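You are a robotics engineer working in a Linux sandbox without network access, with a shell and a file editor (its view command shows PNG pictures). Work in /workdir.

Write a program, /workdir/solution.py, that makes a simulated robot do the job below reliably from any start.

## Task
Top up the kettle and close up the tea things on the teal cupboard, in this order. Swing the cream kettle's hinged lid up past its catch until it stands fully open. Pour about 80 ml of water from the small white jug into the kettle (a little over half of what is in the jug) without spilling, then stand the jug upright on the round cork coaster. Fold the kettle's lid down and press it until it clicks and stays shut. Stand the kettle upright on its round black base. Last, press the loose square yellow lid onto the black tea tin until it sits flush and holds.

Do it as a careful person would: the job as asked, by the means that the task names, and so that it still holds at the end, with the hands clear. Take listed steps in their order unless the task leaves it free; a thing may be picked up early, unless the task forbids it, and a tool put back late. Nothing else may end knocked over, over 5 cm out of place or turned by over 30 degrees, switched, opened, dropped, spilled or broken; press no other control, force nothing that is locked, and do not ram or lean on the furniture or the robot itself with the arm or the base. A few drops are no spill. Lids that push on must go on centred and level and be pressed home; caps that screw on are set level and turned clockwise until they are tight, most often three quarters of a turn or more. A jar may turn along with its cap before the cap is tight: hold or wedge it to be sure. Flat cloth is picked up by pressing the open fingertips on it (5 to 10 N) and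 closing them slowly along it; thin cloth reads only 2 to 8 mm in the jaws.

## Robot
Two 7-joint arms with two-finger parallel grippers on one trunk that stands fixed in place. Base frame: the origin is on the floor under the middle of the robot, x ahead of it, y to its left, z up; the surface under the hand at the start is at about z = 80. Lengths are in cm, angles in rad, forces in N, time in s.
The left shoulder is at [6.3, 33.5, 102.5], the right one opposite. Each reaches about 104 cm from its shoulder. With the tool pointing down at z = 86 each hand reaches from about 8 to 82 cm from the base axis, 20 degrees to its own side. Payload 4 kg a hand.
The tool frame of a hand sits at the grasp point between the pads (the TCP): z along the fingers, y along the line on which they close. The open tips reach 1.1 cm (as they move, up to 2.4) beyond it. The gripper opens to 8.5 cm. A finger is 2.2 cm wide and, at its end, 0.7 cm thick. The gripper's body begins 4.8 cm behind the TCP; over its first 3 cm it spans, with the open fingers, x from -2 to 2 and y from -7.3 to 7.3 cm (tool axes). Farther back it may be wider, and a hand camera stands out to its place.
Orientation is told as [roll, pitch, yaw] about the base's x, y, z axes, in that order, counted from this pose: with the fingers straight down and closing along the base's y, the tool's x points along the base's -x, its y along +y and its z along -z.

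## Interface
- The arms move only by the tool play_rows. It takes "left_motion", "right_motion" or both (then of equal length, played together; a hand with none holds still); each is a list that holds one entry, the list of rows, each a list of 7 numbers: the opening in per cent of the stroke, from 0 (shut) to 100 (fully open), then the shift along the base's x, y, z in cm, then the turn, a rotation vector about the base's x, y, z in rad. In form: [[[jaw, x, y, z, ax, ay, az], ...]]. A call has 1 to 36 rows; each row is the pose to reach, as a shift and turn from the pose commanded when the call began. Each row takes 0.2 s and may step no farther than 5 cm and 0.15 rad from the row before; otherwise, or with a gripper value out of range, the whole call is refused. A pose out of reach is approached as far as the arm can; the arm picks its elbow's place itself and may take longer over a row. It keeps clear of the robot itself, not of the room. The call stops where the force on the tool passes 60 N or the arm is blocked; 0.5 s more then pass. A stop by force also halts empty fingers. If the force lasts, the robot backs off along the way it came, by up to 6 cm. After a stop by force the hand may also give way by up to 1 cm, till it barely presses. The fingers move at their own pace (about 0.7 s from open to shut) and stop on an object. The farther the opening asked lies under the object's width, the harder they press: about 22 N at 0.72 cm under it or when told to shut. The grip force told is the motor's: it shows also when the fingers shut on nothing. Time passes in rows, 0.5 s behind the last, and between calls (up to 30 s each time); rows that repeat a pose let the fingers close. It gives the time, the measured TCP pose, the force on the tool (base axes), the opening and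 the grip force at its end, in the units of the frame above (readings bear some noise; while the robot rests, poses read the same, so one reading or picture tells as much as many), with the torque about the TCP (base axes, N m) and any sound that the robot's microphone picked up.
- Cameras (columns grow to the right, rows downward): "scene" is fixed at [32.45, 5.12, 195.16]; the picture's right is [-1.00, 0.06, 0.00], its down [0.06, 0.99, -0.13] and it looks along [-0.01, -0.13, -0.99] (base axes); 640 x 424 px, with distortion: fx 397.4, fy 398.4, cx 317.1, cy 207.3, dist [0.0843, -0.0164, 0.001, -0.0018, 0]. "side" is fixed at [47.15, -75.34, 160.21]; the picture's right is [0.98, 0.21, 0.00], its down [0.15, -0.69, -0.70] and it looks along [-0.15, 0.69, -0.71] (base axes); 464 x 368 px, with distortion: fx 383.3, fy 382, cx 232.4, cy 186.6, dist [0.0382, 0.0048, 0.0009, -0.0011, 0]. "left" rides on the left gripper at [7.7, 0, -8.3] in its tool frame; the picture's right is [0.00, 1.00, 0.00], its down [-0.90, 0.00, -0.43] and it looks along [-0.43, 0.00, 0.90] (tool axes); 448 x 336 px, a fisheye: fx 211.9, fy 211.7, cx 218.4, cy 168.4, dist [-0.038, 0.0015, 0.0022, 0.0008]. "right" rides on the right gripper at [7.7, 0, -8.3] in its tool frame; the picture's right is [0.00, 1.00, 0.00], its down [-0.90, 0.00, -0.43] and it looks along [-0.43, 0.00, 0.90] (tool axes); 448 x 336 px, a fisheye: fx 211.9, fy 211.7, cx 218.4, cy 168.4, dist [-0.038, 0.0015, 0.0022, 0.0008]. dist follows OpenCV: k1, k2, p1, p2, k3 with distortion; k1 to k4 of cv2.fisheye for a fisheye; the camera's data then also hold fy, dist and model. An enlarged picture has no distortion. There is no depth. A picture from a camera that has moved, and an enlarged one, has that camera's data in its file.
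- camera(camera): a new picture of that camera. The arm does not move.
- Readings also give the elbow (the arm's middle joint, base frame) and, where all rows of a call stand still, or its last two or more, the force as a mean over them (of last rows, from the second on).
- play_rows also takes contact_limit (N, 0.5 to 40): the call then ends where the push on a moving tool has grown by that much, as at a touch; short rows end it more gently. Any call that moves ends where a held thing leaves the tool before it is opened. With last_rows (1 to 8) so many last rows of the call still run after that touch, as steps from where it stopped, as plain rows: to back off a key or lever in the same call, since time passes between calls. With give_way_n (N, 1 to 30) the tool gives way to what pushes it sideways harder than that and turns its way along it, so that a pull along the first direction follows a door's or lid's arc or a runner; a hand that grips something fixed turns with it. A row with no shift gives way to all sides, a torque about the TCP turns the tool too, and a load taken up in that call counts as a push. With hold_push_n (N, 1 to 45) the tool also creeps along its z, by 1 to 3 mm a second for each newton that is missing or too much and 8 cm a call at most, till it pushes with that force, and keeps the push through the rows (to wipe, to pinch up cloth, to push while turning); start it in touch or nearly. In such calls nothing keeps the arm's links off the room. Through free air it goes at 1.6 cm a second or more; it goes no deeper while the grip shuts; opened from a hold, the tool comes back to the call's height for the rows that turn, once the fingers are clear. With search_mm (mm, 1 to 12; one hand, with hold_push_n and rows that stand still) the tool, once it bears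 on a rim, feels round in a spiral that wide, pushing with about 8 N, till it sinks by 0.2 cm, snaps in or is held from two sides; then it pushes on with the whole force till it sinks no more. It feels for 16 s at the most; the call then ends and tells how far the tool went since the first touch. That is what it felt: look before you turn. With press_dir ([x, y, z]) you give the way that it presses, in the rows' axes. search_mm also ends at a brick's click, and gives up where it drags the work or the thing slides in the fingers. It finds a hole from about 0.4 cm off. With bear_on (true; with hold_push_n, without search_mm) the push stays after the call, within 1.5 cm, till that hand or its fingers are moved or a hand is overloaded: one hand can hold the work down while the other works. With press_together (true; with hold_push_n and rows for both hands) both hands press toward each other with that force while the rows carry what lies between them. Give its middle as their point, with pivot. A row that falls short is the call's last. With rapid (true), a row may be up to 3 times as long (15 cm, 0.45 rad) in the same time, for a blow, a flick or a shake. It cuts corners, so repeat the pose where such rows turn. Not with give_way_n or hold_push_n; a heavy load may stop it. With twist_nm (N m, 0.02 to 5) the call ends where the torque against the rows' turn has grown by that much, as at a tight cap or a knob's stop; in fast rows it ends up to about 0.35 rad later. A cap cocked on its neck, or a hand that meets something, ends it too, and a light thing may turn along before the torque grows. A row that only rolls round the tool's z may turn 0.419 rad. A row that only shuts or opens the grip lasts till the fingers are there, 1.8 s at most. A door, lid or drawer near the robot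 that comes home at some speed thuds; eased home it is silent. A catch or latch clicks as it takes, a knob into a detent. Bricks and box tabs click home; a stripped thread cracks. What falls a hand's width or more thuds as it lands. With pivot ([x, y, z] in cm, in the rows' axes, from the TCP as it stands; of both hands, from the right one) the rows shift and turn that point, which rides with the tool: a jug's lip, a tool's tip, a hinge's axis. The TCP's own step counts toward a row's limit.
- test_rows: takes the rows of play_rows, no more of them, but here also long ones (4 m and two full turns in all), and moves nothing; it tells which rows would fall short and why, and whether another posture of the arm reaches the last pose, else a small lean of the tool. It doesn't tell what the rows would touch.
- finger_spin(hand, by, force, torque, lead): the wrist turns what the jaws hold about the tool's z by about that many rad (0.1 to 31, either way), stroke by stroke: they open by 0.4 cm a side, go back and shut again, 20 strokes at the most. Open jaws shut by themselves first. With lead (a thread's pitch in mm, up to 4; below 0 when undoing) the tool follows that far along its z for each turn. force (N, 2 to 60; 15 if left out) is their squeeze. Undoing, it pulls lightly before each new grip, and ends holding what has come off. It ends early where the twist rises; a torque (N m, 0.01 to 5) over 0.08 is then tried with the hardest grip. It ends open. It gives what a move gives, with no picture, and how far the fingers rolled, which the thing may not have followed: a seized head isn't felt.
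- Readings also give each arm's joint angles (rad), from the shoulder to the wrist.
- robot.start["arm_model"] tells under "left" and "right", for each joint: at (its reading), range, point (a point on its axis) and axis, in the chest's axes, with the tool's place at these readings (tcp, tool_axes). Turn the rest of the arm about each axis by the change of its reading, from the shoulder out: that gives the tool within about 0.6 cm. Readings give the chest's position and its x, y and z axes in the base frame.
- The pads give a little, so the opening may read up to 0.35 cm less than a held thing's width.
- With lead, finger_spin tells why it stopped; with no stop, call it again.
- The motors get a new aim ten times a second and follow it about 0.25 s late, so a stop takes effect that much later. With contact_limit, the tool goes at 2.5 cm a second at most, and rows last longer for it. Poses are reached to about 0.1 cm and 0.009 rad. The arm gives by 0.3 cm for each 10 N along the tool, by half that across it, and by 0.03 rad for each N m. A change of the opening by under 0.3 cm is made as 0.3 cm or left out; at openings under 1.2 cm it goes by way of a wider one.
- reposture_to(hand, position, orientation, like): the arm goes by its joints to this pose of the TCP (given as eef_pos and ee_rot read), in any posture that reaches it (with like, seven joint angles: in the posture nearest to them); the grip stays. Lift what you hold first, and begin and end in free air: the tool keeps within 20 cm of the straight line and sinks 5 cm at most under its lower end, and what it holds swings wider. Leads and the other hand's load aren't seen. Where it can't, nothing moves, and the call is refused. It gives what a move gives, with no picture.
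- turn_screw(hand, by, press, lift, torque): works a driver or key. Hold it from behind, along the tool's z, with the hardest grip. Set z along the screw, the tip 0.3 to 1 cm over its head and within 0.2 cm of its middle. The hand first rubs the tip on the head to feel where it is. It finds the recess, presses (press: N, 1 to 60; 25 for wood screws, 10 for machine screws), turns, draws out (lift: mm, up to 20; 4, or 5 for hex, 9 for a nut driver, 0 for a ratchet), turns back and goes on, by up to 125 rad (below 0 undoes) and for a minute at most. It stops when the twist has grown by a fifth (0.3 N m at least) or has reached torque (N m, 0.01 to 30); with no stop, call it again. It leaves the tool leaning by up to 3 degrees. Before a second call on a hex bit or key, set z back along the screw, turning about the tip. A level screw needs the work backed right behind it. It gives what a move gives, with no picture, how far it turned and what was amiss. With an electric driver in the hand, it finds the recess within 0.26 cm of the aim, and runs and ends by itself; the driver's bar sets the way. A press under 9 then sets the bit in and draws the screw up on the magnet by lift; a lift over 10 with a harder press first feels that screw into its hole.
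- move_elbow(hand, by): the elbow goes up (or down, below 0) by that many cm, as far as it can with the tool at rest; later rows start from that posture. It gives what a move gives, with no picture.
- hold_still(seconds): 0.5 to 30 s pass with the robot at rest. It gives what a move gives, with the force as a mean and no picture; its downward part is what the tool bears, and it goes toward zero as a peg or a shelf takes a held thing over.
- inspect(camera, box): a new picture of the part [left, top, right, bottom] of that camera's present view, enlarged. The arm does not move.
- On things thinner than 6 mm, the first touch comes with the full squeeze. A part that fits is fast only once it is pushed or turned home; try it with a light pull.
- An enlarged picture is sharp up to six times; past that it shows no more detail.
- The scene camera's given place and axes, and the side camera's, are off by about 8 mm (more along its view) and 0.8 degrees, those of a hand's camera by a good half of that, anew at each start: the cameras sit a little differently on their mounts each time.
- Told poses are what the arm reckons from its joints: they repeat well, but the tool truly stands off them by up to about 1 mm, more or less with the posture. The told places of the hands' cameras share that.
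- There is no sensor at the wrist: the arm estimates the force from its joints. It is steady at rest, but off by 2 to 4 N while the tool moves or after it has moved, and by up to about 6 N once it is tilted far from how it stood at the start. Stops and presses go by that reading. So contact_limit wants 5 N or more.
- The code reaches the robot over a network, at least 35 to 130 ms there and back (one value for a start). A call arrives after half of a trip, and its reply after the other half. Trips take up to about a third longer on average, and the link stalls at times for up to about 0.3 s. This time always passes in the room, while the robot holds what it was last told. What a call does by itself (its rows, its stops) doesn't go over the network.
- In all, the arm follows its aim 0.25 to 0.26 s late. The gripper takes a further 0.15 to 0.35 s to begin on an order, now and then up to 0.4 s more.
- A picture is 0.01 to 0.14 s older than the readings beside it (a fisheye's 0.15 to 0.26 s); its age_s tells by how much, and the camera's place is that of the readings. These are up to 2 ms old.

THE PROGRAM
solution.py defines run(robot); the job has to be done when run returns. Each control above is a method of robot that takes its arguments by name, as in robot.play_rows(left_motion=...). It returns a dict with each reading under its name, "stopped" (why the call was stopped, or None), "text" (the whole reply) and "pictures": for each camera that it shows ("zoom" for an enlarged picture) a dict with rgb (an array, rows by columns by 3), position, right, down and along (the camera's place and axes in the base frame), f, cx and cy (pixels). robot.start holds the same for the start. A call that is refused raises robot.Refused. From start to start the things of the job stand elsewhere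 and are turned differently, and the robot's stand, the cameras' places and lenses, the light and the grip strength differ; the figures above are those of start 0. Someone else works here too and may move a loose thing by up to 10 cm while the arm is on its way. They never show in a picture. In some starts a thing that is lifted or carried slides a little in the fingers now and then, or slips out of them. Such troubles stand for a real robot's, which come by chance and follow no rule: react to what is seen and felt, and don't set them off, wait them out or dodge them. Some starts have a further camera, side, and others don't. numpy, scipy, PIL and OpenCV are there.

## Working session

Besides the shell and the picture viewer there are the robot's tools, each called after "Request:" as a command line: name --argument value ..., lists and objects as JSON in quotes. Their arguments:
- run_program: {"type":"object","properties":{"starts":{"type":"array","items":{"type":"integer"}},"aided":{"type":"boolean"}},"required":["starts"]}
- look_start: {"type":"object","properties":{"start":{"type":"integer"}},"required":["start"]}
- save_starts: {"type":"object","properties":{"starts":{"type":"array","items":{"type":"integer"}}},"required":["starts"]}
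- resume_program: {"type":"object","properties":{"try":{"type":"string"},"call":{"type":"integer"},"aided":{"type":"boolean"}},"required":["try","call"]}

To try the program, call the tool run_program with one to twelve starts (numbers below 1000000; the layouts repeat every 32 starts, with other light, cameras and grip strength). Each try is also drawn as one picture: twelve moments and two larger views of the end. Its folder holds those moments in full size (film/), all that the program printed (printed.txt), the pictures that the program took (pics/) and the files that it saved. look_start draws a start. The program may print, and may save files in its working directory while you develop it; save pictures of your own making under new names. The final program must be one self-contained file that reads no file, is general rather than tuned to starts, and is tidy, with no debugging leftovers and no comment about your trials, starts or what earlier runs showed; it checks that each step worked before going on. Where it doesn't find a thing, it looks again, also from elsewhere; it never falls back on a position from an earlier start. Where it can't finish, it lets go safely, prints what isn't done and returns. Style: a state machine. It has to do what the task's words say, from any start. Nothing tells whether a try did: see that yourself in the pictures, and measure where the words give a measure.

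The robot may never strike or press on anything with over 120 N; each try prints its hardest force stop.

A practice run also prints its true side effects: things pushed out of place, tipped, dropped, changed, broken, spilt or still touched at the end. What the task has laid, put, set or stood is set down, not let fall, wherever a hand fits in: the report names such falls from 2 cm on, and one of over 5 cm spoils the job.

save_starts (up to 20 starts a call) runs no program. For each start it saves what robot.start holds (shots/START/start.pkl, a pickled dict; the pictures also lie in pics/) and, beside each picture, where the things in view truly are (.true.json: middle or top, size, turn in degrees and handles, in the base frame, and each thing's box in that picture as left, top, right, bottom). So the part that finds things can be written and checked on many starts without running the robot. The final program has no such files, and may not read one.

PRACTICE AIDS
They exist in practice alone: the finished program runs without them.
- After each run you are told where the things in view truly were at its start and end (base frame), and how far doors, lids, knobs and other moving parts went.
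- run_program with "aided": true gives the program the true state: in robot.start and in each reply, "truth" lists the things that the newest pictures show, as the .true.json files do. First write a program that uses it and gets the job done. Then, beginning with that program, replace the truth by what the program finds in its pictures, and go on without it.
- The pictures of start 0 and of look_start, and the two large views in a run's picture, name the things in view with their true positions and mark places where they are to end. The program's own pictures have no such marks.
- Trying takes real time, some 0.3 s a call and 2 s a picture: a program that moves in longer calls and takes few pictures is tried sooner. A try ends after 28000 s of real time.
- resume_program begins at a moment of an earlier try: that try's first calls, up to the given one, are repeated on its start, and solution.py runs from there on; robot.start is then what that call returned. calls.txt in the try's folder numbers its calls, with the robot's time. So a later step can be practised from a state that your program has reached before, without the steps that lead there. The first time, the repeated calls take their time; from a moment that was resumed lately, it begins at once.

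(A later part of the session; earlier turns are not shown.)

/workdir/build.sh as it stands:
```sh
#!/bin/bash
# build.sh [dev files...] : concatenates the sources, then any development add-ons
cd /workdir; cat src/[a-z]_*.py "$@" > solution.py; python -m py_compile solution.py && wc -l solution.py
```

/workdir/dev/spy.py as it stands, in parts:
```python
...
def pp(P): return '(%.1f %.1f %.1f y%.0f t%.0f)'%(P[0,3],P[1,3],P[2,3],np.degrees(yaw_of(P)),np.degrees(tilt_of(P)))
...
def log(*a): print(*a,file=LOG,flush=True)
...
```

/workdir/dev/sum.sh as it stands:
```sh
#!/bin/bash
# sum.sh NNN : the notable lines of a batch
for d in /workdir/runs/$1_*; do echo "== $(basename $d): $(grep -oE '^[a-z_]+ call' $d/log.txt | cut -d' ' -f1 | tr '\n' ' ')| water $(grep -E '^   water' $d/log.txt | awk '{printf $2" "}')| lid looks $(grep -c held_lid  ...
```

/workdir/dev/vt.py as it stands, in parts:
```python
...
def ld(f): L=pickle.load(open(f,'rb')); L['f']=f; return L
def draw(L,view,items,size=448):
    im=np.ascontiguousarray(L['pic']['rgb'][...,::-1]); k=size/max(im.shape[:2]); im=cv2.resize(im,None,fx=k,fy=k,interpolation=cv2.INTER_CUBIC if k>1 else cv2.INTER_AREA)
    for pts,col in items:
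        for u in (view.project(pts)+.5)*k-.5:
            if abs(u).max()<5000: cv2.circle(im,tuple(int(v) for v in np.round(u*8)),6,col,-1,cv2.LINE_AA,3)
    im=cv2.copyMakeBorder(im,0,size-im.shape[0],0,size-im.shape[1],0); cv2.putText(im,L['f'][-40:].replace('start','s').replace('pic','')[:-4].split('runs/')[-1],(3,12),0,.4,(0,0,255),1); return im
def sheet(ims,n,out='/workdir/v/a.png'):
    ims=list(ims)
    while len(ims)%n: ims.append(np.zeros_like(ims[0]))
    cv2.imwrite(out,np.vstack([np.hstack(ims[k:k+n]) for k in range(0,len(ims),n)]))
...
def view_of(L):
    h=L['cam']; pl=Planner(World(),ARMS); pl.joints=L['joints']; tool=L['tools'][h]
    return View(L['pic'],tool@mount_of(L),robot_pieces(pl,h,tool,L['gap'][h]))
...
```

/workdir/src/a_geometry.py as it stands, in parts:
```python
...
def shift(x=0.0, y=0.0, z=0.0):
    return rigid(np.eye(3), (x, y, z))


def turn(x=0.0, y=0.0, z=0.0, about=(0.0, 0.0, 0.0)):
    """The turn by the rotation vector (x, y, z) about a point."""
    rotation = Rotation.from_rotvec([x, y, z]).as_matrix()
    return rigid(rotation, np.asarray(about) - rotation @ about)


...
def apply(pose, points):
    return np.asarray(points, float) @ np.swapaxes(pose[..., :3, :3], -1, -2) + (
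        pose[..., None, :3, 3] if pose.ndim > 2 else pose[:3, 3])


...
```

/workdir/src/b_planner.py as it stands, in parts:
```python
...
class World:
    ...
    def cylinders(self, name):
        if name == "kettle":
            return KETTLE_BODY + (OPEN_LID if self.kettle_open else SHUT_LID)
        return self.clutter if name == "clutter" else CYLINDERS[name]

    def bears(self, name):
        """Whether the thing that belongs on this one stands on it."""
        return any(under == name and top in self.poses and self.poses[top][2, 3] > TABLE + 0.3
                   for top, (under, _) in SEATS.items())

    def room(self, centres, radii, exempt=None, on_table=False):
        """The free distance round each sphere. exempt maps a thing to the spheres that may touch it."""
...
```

Request:
run_program --starts '[121,99,104,112,114,106]' --aided true

```text
start 121: the program ran to its end; ended at 441 s after 189 calls; force stops 0; side effects: none; picture: runs/039_start121/film.png
truly, at the start (base frame, cm): kettle lid middle [54.3, -8.5, 99.9], turned to -0.0 degrees (shut 0.0, open 82.0); milk jug middle [33.2, 10.4, 85.0], turned 173.0 degrees; kettle middle [57.1, -8.5, 89.8], turned 2.0 degrees; coaster middle [31.5, 25.4, 80.3], turned -30.0 degrees; electric kettle base top [52.0, -34.6, 81.7], turned 63.0 degrees; tea tin middle [62.4, 18.4, 85.6], turned -108.0 degrees
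truly, at the end (base frame, cm): kettle lid middle [52.0, -35.2, 101.5], turned to -0.0 degrees (shut 0.0, open 82.0); milk jug middle [29.9, 26.2, 85.6], turned 160.0 degrees; kettle middle [51.3, -37.9, 91.4], turned -103.0 degrees; coaster middle [31.5, 25.4, 80.3], turned -30.0 degrees; electric kettle base top [52.0, -34.6, 81.7], turned 62.0 degrees; tea tin middle [62.5, 18.4, 85.6], turned -107.0 degrees; kettle switch middle [41.4, -38.2, 83.8], turned to 0.0 degrees (shut 0.0, open 14.0); kettle plug middle [66.8, -46.0, 98.0], turned -90.0 degrees; teaspoon middle [35.0, 37.0, 80.7], turned 10.0 degrees; dial middle [57.0, 38.0, 84.8], turned to 0.0 degrees (shut 0.0, open 355.0); kettle base middle [52.0, -34.6, 81.1], turned -28.0 degrees; kettle cord middle [61.9, -35.7, 86.4]; kitchen timer middle [57.0, 38.0, 81.7], turned -90.0 degrees; teapot middle [39.6, 75.0, 91.9], turned 0.0 degrees; lid middle [62.5, 18.4, 90.7], turned -108.0 degrees
truly, parts that move: kettle lid turns from 0 (shut) to 82 (open) degrees: -0 at the start, -0 to 82 on the way, -0 at the end; dial turns from 0 (shut) to 355 (open) degrees: 0 at the start, 0 to 0 on the way, 0 at the end; kettle switch turns from 0 (shut) to 14 (open) degrees: 0 at the start, 0 to 0 on the way, 0 at the end; left tea cupboard door turns from 0 (shut) to 108 (open) degrees: 0 at the start, 0 to 0 on the way, 0 at the end

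start 99: the program ran to its end; ended at 383 s after 172 calls; force stops 0; side effects: none; picture: runs/039_start99/film.png
truly, at the start (base frame, cm): kettle lid middle [50.3, -11.1, 99.9], turned to -0.0 degrees (shut 0.0, open 82.0); milk jug middle [39.9, 7.8, 85.0], turned -29.0 degrees; kettle middle [47.6, -10.2, 89.8], turned 163.0 degrees; coaster middle [33.2, 24.9, 80.3], turned -170.0 degrees; electric kettle base top [58.4, -33.6, 81.9], turned 179.0 degrees; tea tin middle [54.8, 8.2, 85.6], turned -97.0 degrees; kettle switch middle [48.1, -0.2, 82.2], turned to -0.0 degrees (shut 0.0, open 14.0); lid middle [46.0, 27.0, 80.9], turned 0.0 degrees; teaspoon middle [35.0, 37.0, 80.7], turned 10.0 degrees
truly, at the end (base frame, cm): kettle lid middle [59.7, -33.4, 102.0], turned to -0.0 degrees (shut 0.0, open 82.0); milk jug middle [34.6, 23.8, 85.6], turned -42.0 degrees; kettle middle [58.4, -36.4, 92.1], turned -103.0 degrees; coaster middle [33.2, 24.9, 80.3], turned -170.0 degrees; tea tin middle [54.9, 8.2, 85.6], turned -97.0 degrees; kettle switch middle [48.0, -36.9, 85.1], turned to 0.0 degrees (shut 0.0, open 14.0); kettle plug middle [66.8, -46.0, 98.0], turned -90.0 degrees; teaspoon middle [35.0, 37.0, 80.7], turned 10.0 degrees; dial middle [57.0, 38.0, 84.8], turned to 0.0 degrees (shut 0.0, open 355.0); kettle cord middle [58.7, -40.9, 85.2]; kitchen timer middle [57.0, 38.0, 81.7], turned -90.0 degrees; teapot middle [39.6, 75.0, 91.9], turned 0.0 degrees; kettle base middle [58.6, -33.5, 81.4], turned 85.0 degrees
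truly, parts that move: kettle lid turns from 0 (shut) to 82 (open) degrees: -0 at the start, -0 to 82 on the way, -0 at the end; kettle switch turns from 0 (shut) to 14 (open) degrees: -0 at the start, -0 to -0 on the way, 0 at the end; dial turns from 0 (shut) to 355 (open) degrees: 0 at the start, 0 to 0 on the way, 0 at the end; left tea cupboard door turns from 0 (shut) to 108 (open) degrees: 0 at the start, 0 to 0 on the way, 0 at the end

start 104: the program ran to its end; ended at 401 s after 183 calls; force stops 0; side effects: none; picture: runs/039_start104/film.png
truly, at the start (base frame, cm): kettle lid middle [54.8, -17.6, 99.9], turned to -0.0 degrees (shut 0.0, open 82.0); milk jug middle [44.5, 5.3, 85.0], turned 58.0 degrees; kettle middle [56.4, -19.9, 89.8], turned -56.0 degrees; coaster middle [31.2, 15.9, 80.3], turned 175.0 degrees; electric kettle base top [54.9, -44.0, 81.9], turned 168.0 degrees; tea tin middle [58.5, 12.3, 85.6], turned 99.0 degrees; lid middle [46.0, 22.0, 80.9], turned 0.0 degrees; teaspoon middle [35.0, 32.0, 80.7], turned 10.0 degrees
truly, at the end (base frame, cm): kettle lid middle [56.4, -42.4, 102.4], turned to -0.0 degrees (shut 0.0, open 82.0); milk jug middle [30.2, 17.7, 85.6], turned 117.0 degrees; kettle middle [56.3, -46.0, 92.6], turned -104.0 degrees; coaster middle [31.2, 15.9, 80.3], turned 175.0 degrees; electric kettle base top [57.9, -44.3, 81.9], turned 167.0 degrees; tea tin middle [58.6, 12.3, 85.6], turned 100.0 degrees; kettle switch middle [46.8, -46.7, 84.5], turned to -0.0 degrees (shut 0.0, open 14.0); kettle plug middle [66.8, -51.0, 98.0], turned -90.0 degrees; teaspoon middle [35.0, 32.0, 80.7], turned 10.0 degrees; teapot middle [39.6, 70.0, 91.9], turned 0.0 degrees; dial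 middle [57.0, 33.0, 84.8], turned to 0.0 degrees (shut 0.0, open 355.0); kettle cord middle [59.0, -47.9, 85.0]; kitchen timer middle [57.0, 33.0, 81.7], turned -90.0 degrees; kettle base middle [57.9, -44.3, 81.4], turned 77.0 degrees; lid middle [58.6, 12.3, 90.7], turned -81.0 degrees
truly, parts that move: kettle lid turns from 0 (shut) to 82 (open) degrees: -0 at the start, -0 to 82 on the way, -0 at the end; dial turns from 0 (shut) to 355 (open) degrees: 0 at the start, 0 to 0 on the way, 0 at the end; kettle switch turns from 0 (shut) to 14 (open) degrees: -0 at the start, -0 to -0 on the way, -0 at the end; left tea cupboard door turns from 0 (shut) to 108 (open) degrees: 0 at the start, 0 to 0 on the way, 0 at the end

start 112: the program ran to its end; ended at 401 s after 181 calls; force stops 0; side effects: none; picture: runs/039_start112/film.png
truly, at the start (base frame, cm): kettle lid middle [39.8, -8.2, 99.9], turned to -0.0 degrees (shut 0.0, open 82.0); milk jug middle [44.7, 8.9, 85.0], turned 43.0 degrees; kettle middle [39.5, -11.0, 89.8], turned -96.0 degrees; coaster middle [31.5, 24.9, 80.3], turned 87.0 degrees; electric kettle base top [52.5, -35.1, 81.7], turned -177.0 degrees; tea tin middle [60.0, 0.9, 85.6], turned -3.0 degrees; kettle switch middle [29.6, -12.4, 82.2], turned to -0.0 degrees (shut 0.0, open 14.0); lid middle [46.0, 27.0, 80.9], turned 0.0 degrees
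truly, at the end (base frame, cm): kettle lid middle [53.9, -35.3, 101.9], turned to -0.0 degrees (shut 0.0, open 82.0); milk jug middle [30.3, 26.3, 85.6], turned 135.0 degrees; kettle middle [52.7, -38.4, 91.9], turned -106.0 degrees; coaster middle [31.5, 24.9, 80.3], turned 87.0 degrees; electric kettle base top [53.7, -36.0, 81.7], turned -168.0 degrees; tea tin middle [60.0, 0.8, 85.6], turned -3.0 degrees; kettle switch middle [42.6, -38.4, 84.6], turned to 0.0 degrees (shut 0.0, open 14.0); kettle plug middle [66.8, -46.0, 98.0], turned -90.0 degrees; kettle cord middle [56.3, -42.7, 85.6]; teaspoon middle [35.0, 37.0, 80.7], turned 10.0 degrees; dial middle [57.0, 38.0, 84.8], turned to 0.0 degrees (shut 0.0, open 355.0); kettle base middle [53.7, -36.0, 81.1], turned 102.0 degrees; kitchen timer middle [57.0, 38.0, 81.7], turned -90.0 degrees; teapot middle [39.6, 75.0, 91.9], turned 0.0 degrees
truly, parts that move: kettle lid turns from 0 (shut) to 82 (open) degrees: -0 at the start, -0 to 82 on the way, -0 at the end; kettle switch turns from 0 (shut) to 14 (open) degrees: -0 at the start, -0 to -0 on the way, 0 at the end; dial turns from 0 (shut) to 355 (open) degrees: 0 at the start, 0 to 0 on the way, 0 at the end; left tea cupboard door turns from 0 (shut) to 108 (open) degrees: 0 at the start, 0 to 0 on the way, 0 at the end

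start 114: the program ran to its end; ended at 514 s after 241 calls; force stops 0; side effects: none; picture: runs/039_start114/film.png
truly, at the start (base frame, cm): kettle lid middle [59.3, -13.8, 99.9], turned to -0.0 degrees (shut 0.0, open 82.0); milk jug middle [40.1, -3.9, 85.0], turned -169.0 degrees; kettle middle [59.0, -11.0, 89.8], turned 96.0 degrees; coaster middle [38.5, 23.1, 80.3], turned 150.0 degrees; electric kettle base top [59.9, -39.0, 81.8], turned 142.0 degrees; tea tin middle [52.8, 37.4, 85.6], turned 3.0 degrees; lid middle [51.0, 27.0, 80.9], turned 0.0 degrees
truly, at the end (base frame, cm): kettle lid middle [60.9, -41.9, 102.3], turned to -0.0 degrees (shut 0.0, open 82.0); milk jug middle [37.2, 21.8, 85.6], turned -135.0 degrees; kettle middle [61.4, -43.7, 92.0], turned -99.0 degrees; coaster middle [38.5, 23.1, 80.3], turned 150.0 degrees; electric kettle base top [63.2, -41.0, 82.0], turned 135.0 degrees; tea tin middle [52.9, 37.4, 85.6], turned 3.0 degrees; lid middle [52.9, 37.4, 90.7], turned 3.0 degrees; kettle switch middle [52.3, -43.7, 83.5], turned to -0.0 degrees (shut 0.0, open 14.0); teaspoon middle [40.0, 37.0, 80.7], turned 10.0 degrees; kettle plug middle [71.8, -46.0, 98.0], turned -90.0 degrees; dial middle [62.0, 38.0, 84.8], turned to 0.0 degrees (shut 0.0, open 355.0); teapot middle [44.6, 75.0, 91.9], turned 0.0 degrees; kettle cord middle [66.0, -41.5, 84.9]; kitchen timer middle [62.0, 38.0, 81.7], turned -90.0 degrees; kettle base middle [63.2, -41.0, 81.5], turned 45.0 degrees
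truly, parts that move: kettle lid turns from 0 (shut) to 82 (open) degrees: -0 at the start, -0 to 82 on the way, -0 at the end; dial turns from 0 (shut) to 355 (open) degrees: 0 at the start, 0 to 0 on the way, 0 at the end; kettle switch turns from 0 (shut) to 14 (open) degrees: -0 at the start, -0 to -0 on the way, -0 at the end; left tea cupboard door turns from 0 (shut) to 108 (open) degrees: 0 at the start, 0 to 0 on the way, 0 at the end

start 106: the program ran to its end; ended at 411 s after 189 calls; force stops 0; side effects: none; picture: runs/039_start106/film.png
truly, at the start (base frame, cm): kettle lid middle [53.3, -17.1, 99.9], turned to -0.0 degrees (shut 0.0, open 82.0); milk jug middle [32.4, 1.0, 85.0], turned 89.0 degrees; kettle middle [55.8, -15.8, 89.8], turned 28.0 degrees; coaster middle [32.5, 20.2, 80.3], turned 59.0 degrees; electric kettle base top [51.3, -39.3, 81.9], turned -135.0 degrees; tea tin middle [47.6, 2.9, 85.6], turned -158.0 degrees; lid middle [46.0, 22.0, 80.9], turned 0.0 degrees; teaspoon middle [35.0, 32.0, 80.7], turned 10.0 degrees
truly, at the end (base frame, cm): kettle lid middle [52.0, -37.7, 101.5], turned to -0.0 degrees (shut 0.0, open 82.0); milk jug middle [30.9, 20.7, 85.6], turned 162.0 degrees; kettle middle [52.7, -35.0, 91.4], turned 75.0 degrees; coaster middle [32.5, 20.2, 80.3], turned 59.0 degrees; tea tin middle [47.6, 2.9, 85.6], turned -158.0 degrees; kettle plug middle [66.8, -51.0, 98.0], turned -90.0 degrees; teaspoon middle [35.0, 32.0, 80.7], turned 10.0 degrees; kettle cord middle [57.4, -47.8, 85.3]; teapot middle [39.6, 70.0, 91.9], turned 0.0 degrees; dial middle [57.0, 33.0, 84.8], turned to 0.0 degrees (shut 0.0, open 355.0); kettle base middle [52.3, -38.4, 81.2], turned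 130.0 degrees; kitchen timer middle [57.0, 33.0, 81.7], turned -90.0 degrees; kettle switch middle [62.7, -35.2, 83.8], turned to 0.0 degrees (shut 0.0, open 14.0)
truly, parts that move: kettle lid turns from 0 (shut) to 82 (open) degrees: -0 at the start, -0 to 82 on the way, -0 at the end; dial turns from 0 (shut) to 355 (open) degrees: 0 at the start, 0 to 0 on the way, 0 at the end; kettle switch turns from 0 (shut) to 14 (open) degrees: -0 at the start, -0 to -0 on the way, 0 at the end; left tea cupboard door turns from 0 (shut) to 108 (open) degrees: 0 at the start, 0 to 0 on the way, 0 at the end
```

```bash
cd /workdir; dev/sum.sh 039 | cut -c1-220; for s in 99 104 112 114 106; do echo == $s; sed -n '/^move_kettle/,/^set_lid/p' runs/039_start$s/log.txt | cut -c1-140 | grep -v correction_kettle; done; ls runs/039_start114/film
```

```text
== 039_start104: survey arrange arrange open_lid take_jug pour set_jug check_jug close_lid move_kettle check_kettle set_lid press_lid review | water 141 59 | lid looks 3
== 039_start106: survey arrange arrange open_lid take_jug pour set_jug check_jug close_lid move_kettle check_kettle set_lid press_lid review | water 140 58 | lid looks 6
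== 039_start112: survey arrange arrange open_lid take_jug pour set_jug check_jug close_lid move_kettle check_kettle set_lid press_lid review | water 140 61 | lid looks 3
== 039_start114: survey arrange arrange open_lid take_jug pour set_jug check_jug set_jug check_jug close_lid move_kettle check_kettle move_kettle check_kettle set_lid press_lid review | water 140 57 56 | lid looks 7
   060 l study_lid (53.0 37.5 89.7 y94 t4) s0.96/72 err [ 0.18  0.06 -0.09] y1 true tilt 0 !!
== 039_start121: survey arrange arrange open_lid take_jug pour set_jug check_jug close_lid move_kettle check_kettle set_lid press_lid review | water 139 55 | lid looks 3
   034 r held_kettle (52.5 -32.8 86.9 y-102 t28) moved 0.8/3 gap 2.37 s0.69/22 err [ 0.18  0.54 -0.26] y1 true tilt 31 !!
== 039_start99: survey arrange arrange open_lid take_jug pour set_jug check_jug close_lid move_kettle check_kettle set_lid press_lid review | water 140 60 | lid looks 3
== 99
move_kettle call 99 t252
   027 r study_base (58.3 -33.4 80.0 y138 t0) s0.60/48 err [-0.07  0.2   0.  ] y0 true tilt 2
   030 r held_kettle (50.7 -14.0 87.4 y-90 t30) moved 1.0/3 gap 2.36 s0.75/102+0.81/50 err [-0.02  0.04  0.1 ] y0 true tilt 30
   031 l correction_base (58.3 -33.4 80.0 y138 t0) s0.59/29 err [-0.07  0.2   0.  ] y0 true tilt 2
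   033 r held_kettle (58.4 -32.2 87.0 y-101 t30) moved 0.3/1 gap 2.36 s0.91/46+0.85/48 err [-0.12  0.16 -0.03] y0 true tilt 30
     ~ 119 stopped in row 19 (right hand): the force on the tool changed by as much as was asked; the commanded pose now lies on the row's l
check_kettle call 121 t301
   034 r study_kettle (58.4 -33.6 82.1 y-102 t4) s0.78/157 err [-0.13  0.06 -0.09] y1 true tilt 4
   035 r confirm_base (58.4 -33.5 80.0 y138 t0) s0.72/22 err [-0.17 -0.    0.  ] y0 true tilt 2
set_lid call 127 t310
== 104
move_kettle call 108 t259
   029 r study_base (55.1 -43.6 80.0 y30 t0) s0.59/48 err [0.15 0.39 0.  ] y0 true tilt 2
   032 r held_kettle (56.2 -19.7 87.3 y-55 t31) moved 0.7/2 gap 2.37 s0.76/74+0.77/31 err [-0.01  0.11 -0.1 ] y-0 true tilt 31
   033 l correction_base (55.1 -43.6 80.0 y30 t0) s0.68/24 err [0.15 0.39 0.  ] y0 true tilt 2
   034 r held_kettle (55.6 -42.0 87.0 y-104 t29) moved 0.8/3 gap 2.37 s0.89/27 err [ 0.06  0.48 -0.32] y1 true tilt 31
     ~ 128 stopped in row 13 (right hand): the force on the tool changed by as much as was asked; the commanded pose now lies on the row's l
check_kettle call 130 t311
   035 r study_kettle (57.7 -43.8 82.4 y-104 t6) s0.66/151 err [ 0.08  0.04 -0.22] y0 true tilt 6
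   036 r confirm_base (58.1 -44.5 80.0 y30 t0) s0.80/22 err [ 0.18 -0.15  0.  ] y0 true tilt 2
set_lid call 135 t320
== 112
move_kettle call 104 t255
   028 r study_base (52.7 -35.0 80.0 y42 t0) s0.92/48 err [0.16 0.07 0.  ] y0 true tilt 0
   031 r held_kettle (39.7 -10.6 87.4 y-96 t30) moved 1.0/3 gap 2.37 s0.83/94+0.78/61 err [ 0.02 -0.    0.19] y-0 true tilt 30
   032 l correction_base (52.7 -35.0 80.0 y42 t0) s0.74/23 err [0.16 0.07 0.  ] y0 true tilt 0
   034 r held_kettle (53.0 -34.0 87.2 y-109 t30) moved 0.1/0 gap 2.37 s0.76/29+0.84/57 err [ 0.02 -0.05  0.12] y0 true tilt 29
     ~ 123 stopped in row 12 (right hand): the force on the tool changed by as much as was asked; the commanded pose now lies on the row's l
check_kettle call 125 t304
   035 r study_kettle (53.3 -35.8 82.0 y-106 t3) s0.77/153 err [ 0.04 -0.01  0.04] y0 true tilt 3
   036 r confirm_base (53.8 -35.9 80.0 y42 t0) s0.95/16 err [0.06 0.12 0.  ] y0 true tilt 0
set_lid call 131 t312
== 114
move_kettle call 126 t300
   034 r study_base (60.0 -39.0 80.0 y17 t0) s0.88/48 err [0.09 0.02 0.  ] y0 true tilt 1
   037 r held_kettle (58.8 -11.0 87.5 y95 t32) moved 0.5/1 gap 2.35 s0.77/77+0.80/75 err [-0.   -0.15 -0.06] y-0 true tilt 32
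   038 l correction_base (60.0 -39.0 80.0 y17 t0) s0.63/49 err [0.09 0.02 0.  ] y0 true tilt 1
   039 r held_kettle (59.7 -40.0 87.3 y78 t32) moved 0.1/0 gap 2.35 s0.75/76 err [-0.06 -0.25 -0.12] y-0 true tilt 32
     ~ 145 stopped in row 12 (right hand): the force on the tool changed by as much as was asked; the commanded pose now lies on the row's l
check_kettle call 147 t350
   040 r study_kettle (59.8 -40.0 82.5 y73 t1) s0.68/153 err [-0.19 -0.06 -0.08] y0 true tilt 1
   041 r confirm_base (61.6 -41.1 80.0 y17 t0) s1.00/6 err [ 0.2  -0.19  0.  ] y0 true tilt 1
move_kettle call 152 t359
   043 r held_kettle (59.8 -39.9 90.2 y73 t37) moved 1.1/3 gap 2.35 s0.71/84 err [-0.09 -0.14 -0.07] y0 true tilt 37
   044 l correction_base (61.6 -41.1 80.0 y17 t0) s0.62/33 err [ 0.1  -0.29  0.  ] y0 true tilt 1
   045 r held_kettle (62.2 -38.8 87.2 y-104 t34) moved 1.1/4 gap 2.35 s0.78/80 err [-0.   -0.19 -0.18] y-1 true tilt 34
     ~ 167 stopped in row 18 (right hand): the force on the tool changed by as much as was asked; the commanded pose now lies on the row's l
check_kettle call 169 t408
   046 r study_kettle (62.9 -39.8 82.6 y-99 t8) s0.74/123 err [ 0.02 -0.14 -0.09] y0 true tilt 8
   047 r confirm_base (63.2 -41.0 80.0 y17 t0) s0.85/13 err [ 0.05 -0.02  0.  ] y0 true tilt 2
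set_lid call 175 t418
== 106
move_kettle call 103 t251
   029 r study_base (51.3 -39.2 80.0 y0 t0) s0.60/48 err [-0.01  0.15  0.  ] y0 true tilt 2
   032 r held_kettle (55.7 -16.1 87.4 y29 t31) moved 0.5/2 gap 2.37 s0.65/61+0.83/18 err [-0.15 -0.11 -0.13] y1 true tilt 32
   033 l correction_base (51.3 -39.2 80.0 y0 t0) s0.52/42 err [-0.01  0.15  0.  ] y0 true tilt 2
   034 r held_kettle (51.1 -39.5 87.4 y75 t33) moved 0.7/2 gap 2.37 s1.00/19 err [-0.04 -0.01 -0.14] y-0 true tilt 33
     ~ 122 stopped in row 20 (right hand): the force on the tool changed by as much as was asked; the commanded pose now lies on the row's l
check_kettle call 124 t303
   035 r study_kettle (51.8 -38.2 81.6 y75 t0) s0.75/156 err [-0.11 -0.17  0.01] y0 true tilt 0
   036 r confirm_base (52.2 -38.6 80.0 y0 t0) s0.83/23 err [-0.09 -0.18  0.  ] y0 true tilt 0
set_lid call 130 t313
00_0s.png
01_30s.png
02_58s.png
03_93s.png
04_121s.png
05_143s.png
06_190s.png
07_225s.png
08_284s.png
09_353s.png
10_418s.png
11_514s.png
```

View /workdir/runs/039_start114/film.png

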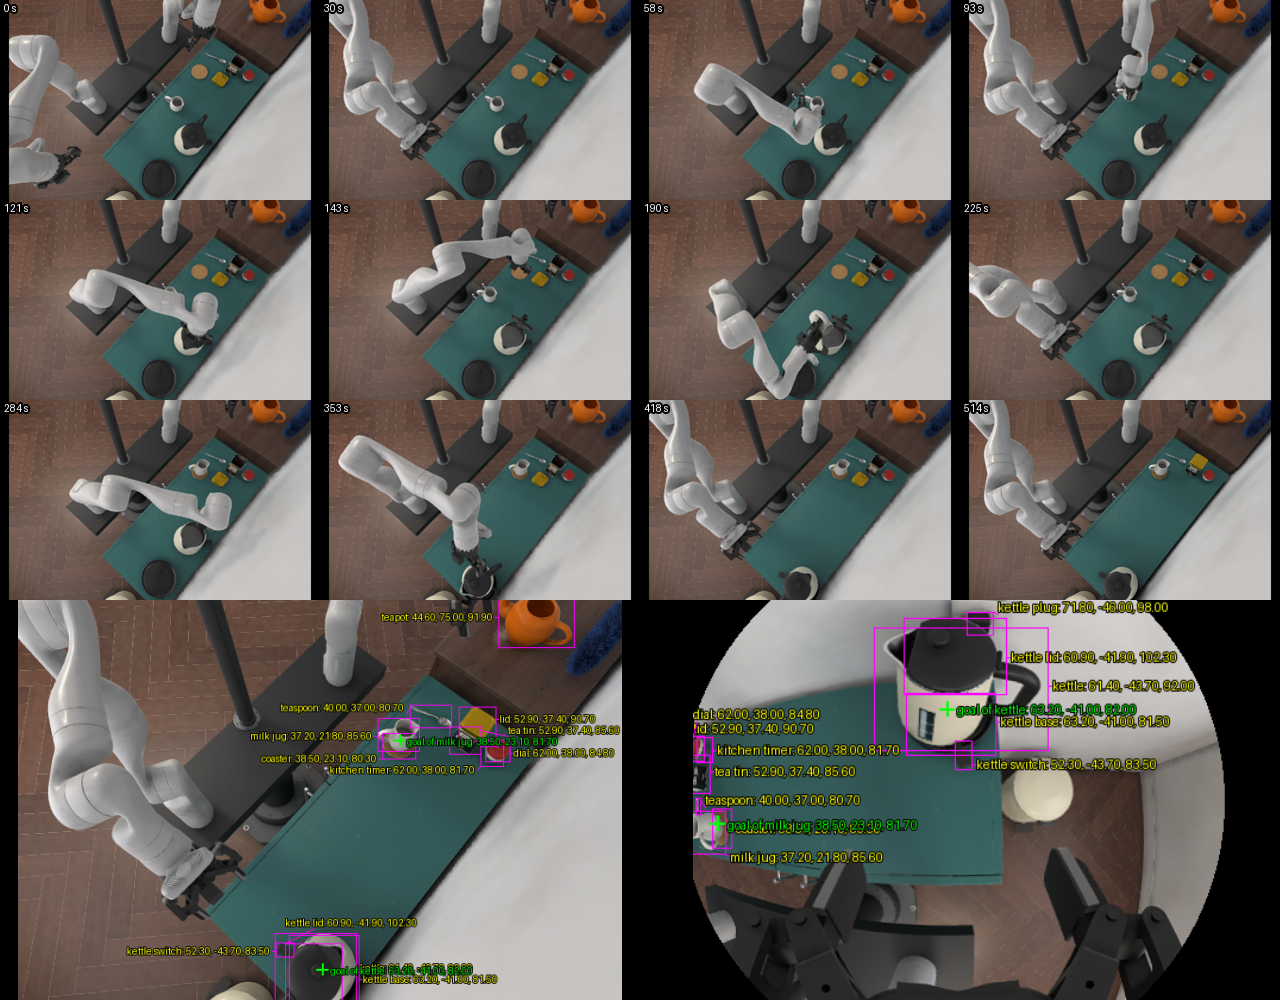

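```bash
cd /workdir; cat > /tmp/a.py <<'E'
exec(open('/workdir/dev/vt.py').read())
ims=[]
for tag in ('study_base','correction_base'):
  for s in (99,104,112,114,106):
    L=ld(sorted(glob.glob(f'/workdir/runs/039_start{s}/pic*_{tag}.pkl'))[0]); v=view_of(L); L['pic']['rgb']=(255*(L['pic']['rgb']/255.)**.6).astype(np.uint8); ims.append(draw(L,v,[],380))
for s in (99,104,112,114,106):
    L=ld(sorted(glob.glob(f'/workdir/runs/039_start{s}/pic*_survey.pkl'))[3]); v=view_of(L); L['pic']['rgb']=(255*(L['pic']['rgb'][:224,112:336]/255.)**.6).astype(np.uint8); ims.append(draw(L,v,[],380))
sheet(ims,5)
E
python /tmp/a.py
```

```text
(no output)
```

View /workdir/v/a.png

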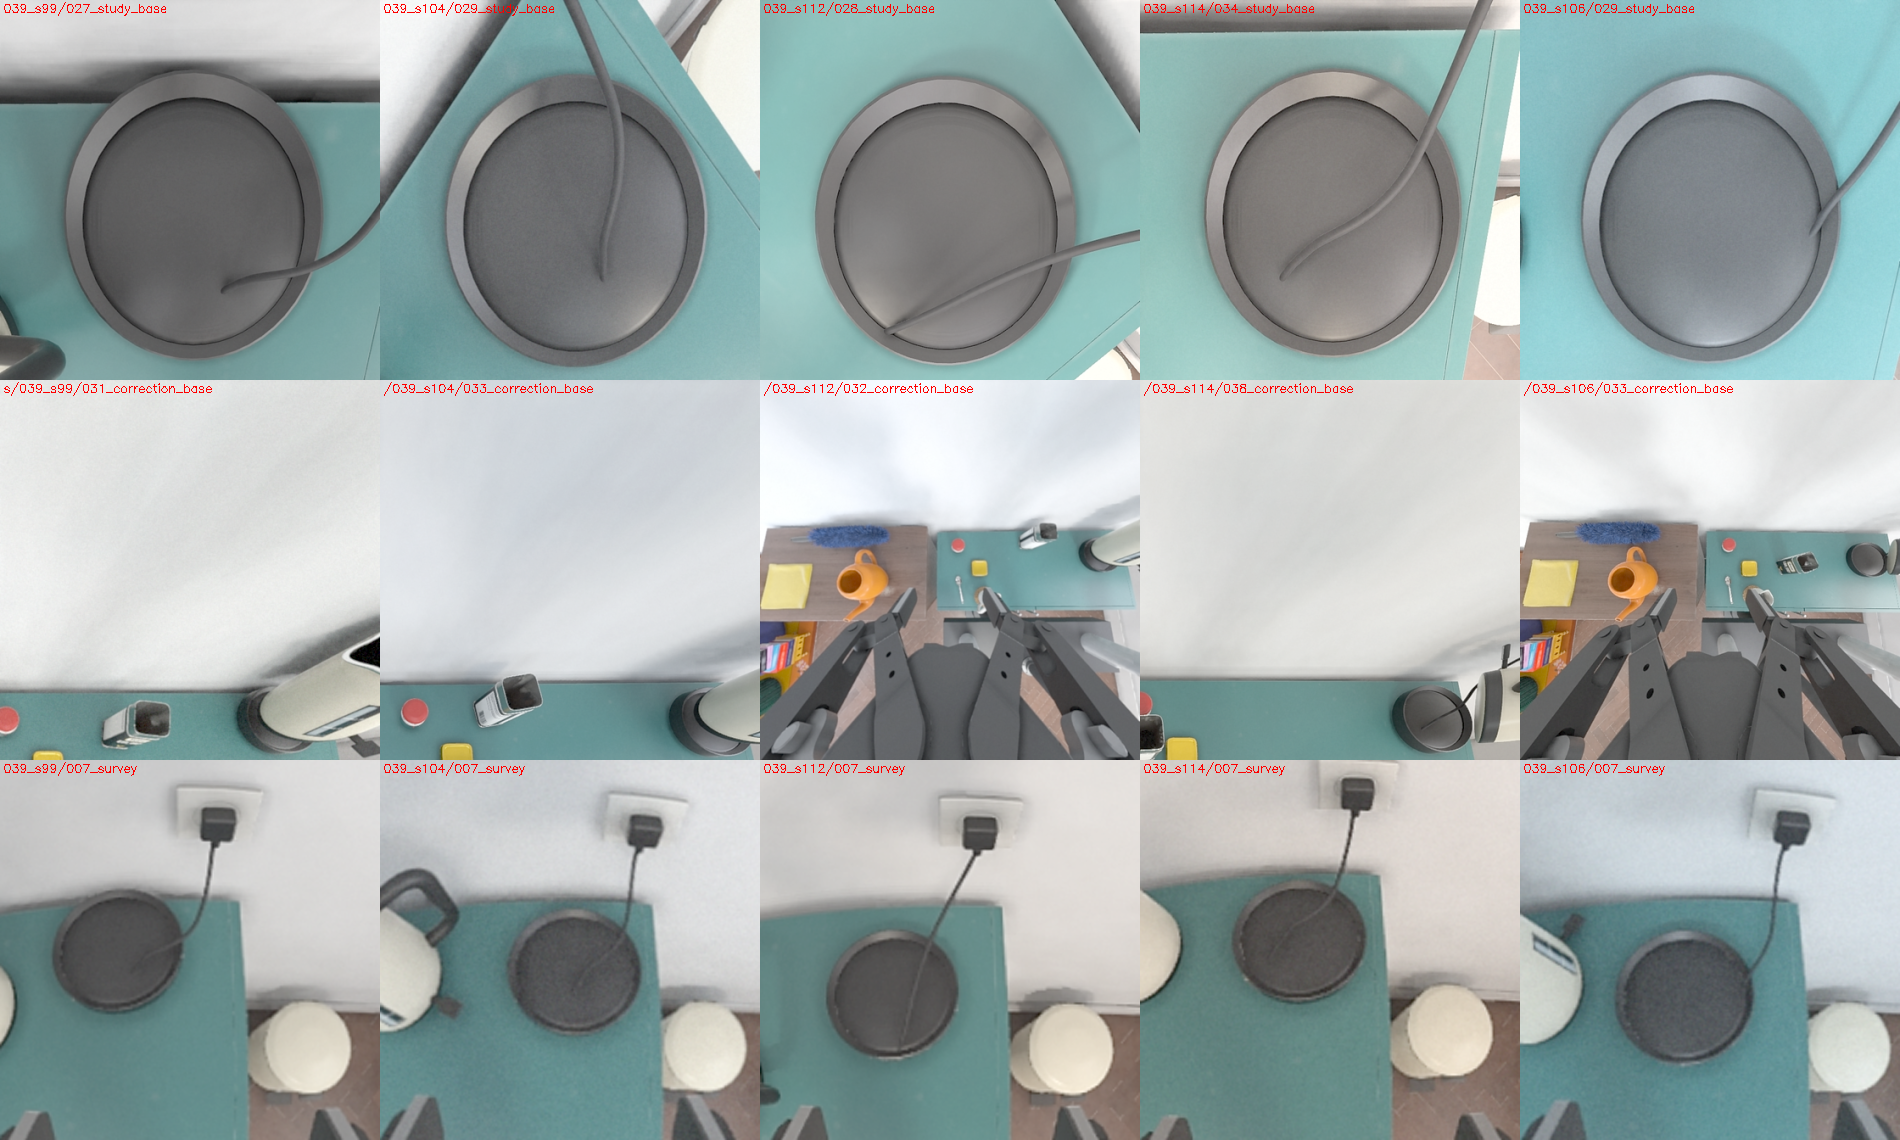

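```bash
cd /workdir; cat > dev/shove.py <<'E'

# development: falsifies the belief, as if a thing had been moved
SpyEyes=Eyes
class Eyes(SpyEyes):
    done=set(); rng=None
    def shove(s,name,key):
        if s.rng is None: s.rng=np.random.default_rng(int(1e3*s.world.poses['jug'][0,3]))
        if key in s.done or s.world.poses[name][2,3]>80.3 or s.world.bears(name): return
        s.done.add(key)
        if s.rng.random()>.42: return
        for _ in range(200):
            a,d=s.rng.uniform(0,6.3),s.rng.uniform(1.8,10); P=shift(d*np.cos(a),d*np.sin(a))@s.world.poses[name]@turn(z=s.rng.uniform(-.4,.4))
            C=np.array(s.world.cylinders(name)); c=apply(P,C[:,:3]*(1,1,0)); c[:,2]=80.3
            if s.world.room(c,C[:,2],{name:np.True_},np.True_).min()>1 and P[0,3]>s.world.wall-38 and abs(P[1,3])<45:
                s.world.poses[name]=P; log('  SHOVE',key,'%.1f'%d,pp(P)); return
    def study(s,name,*a):
        st=s.job.state; s.shove(name,('before',st,name)); h=super().study(name,*a); s.shove(name,('after',st,name)); return h
MOST_VISITS=12
E
./build.sh dev/spy.py dev/shove.py
```

```text
1858 solution.py
```

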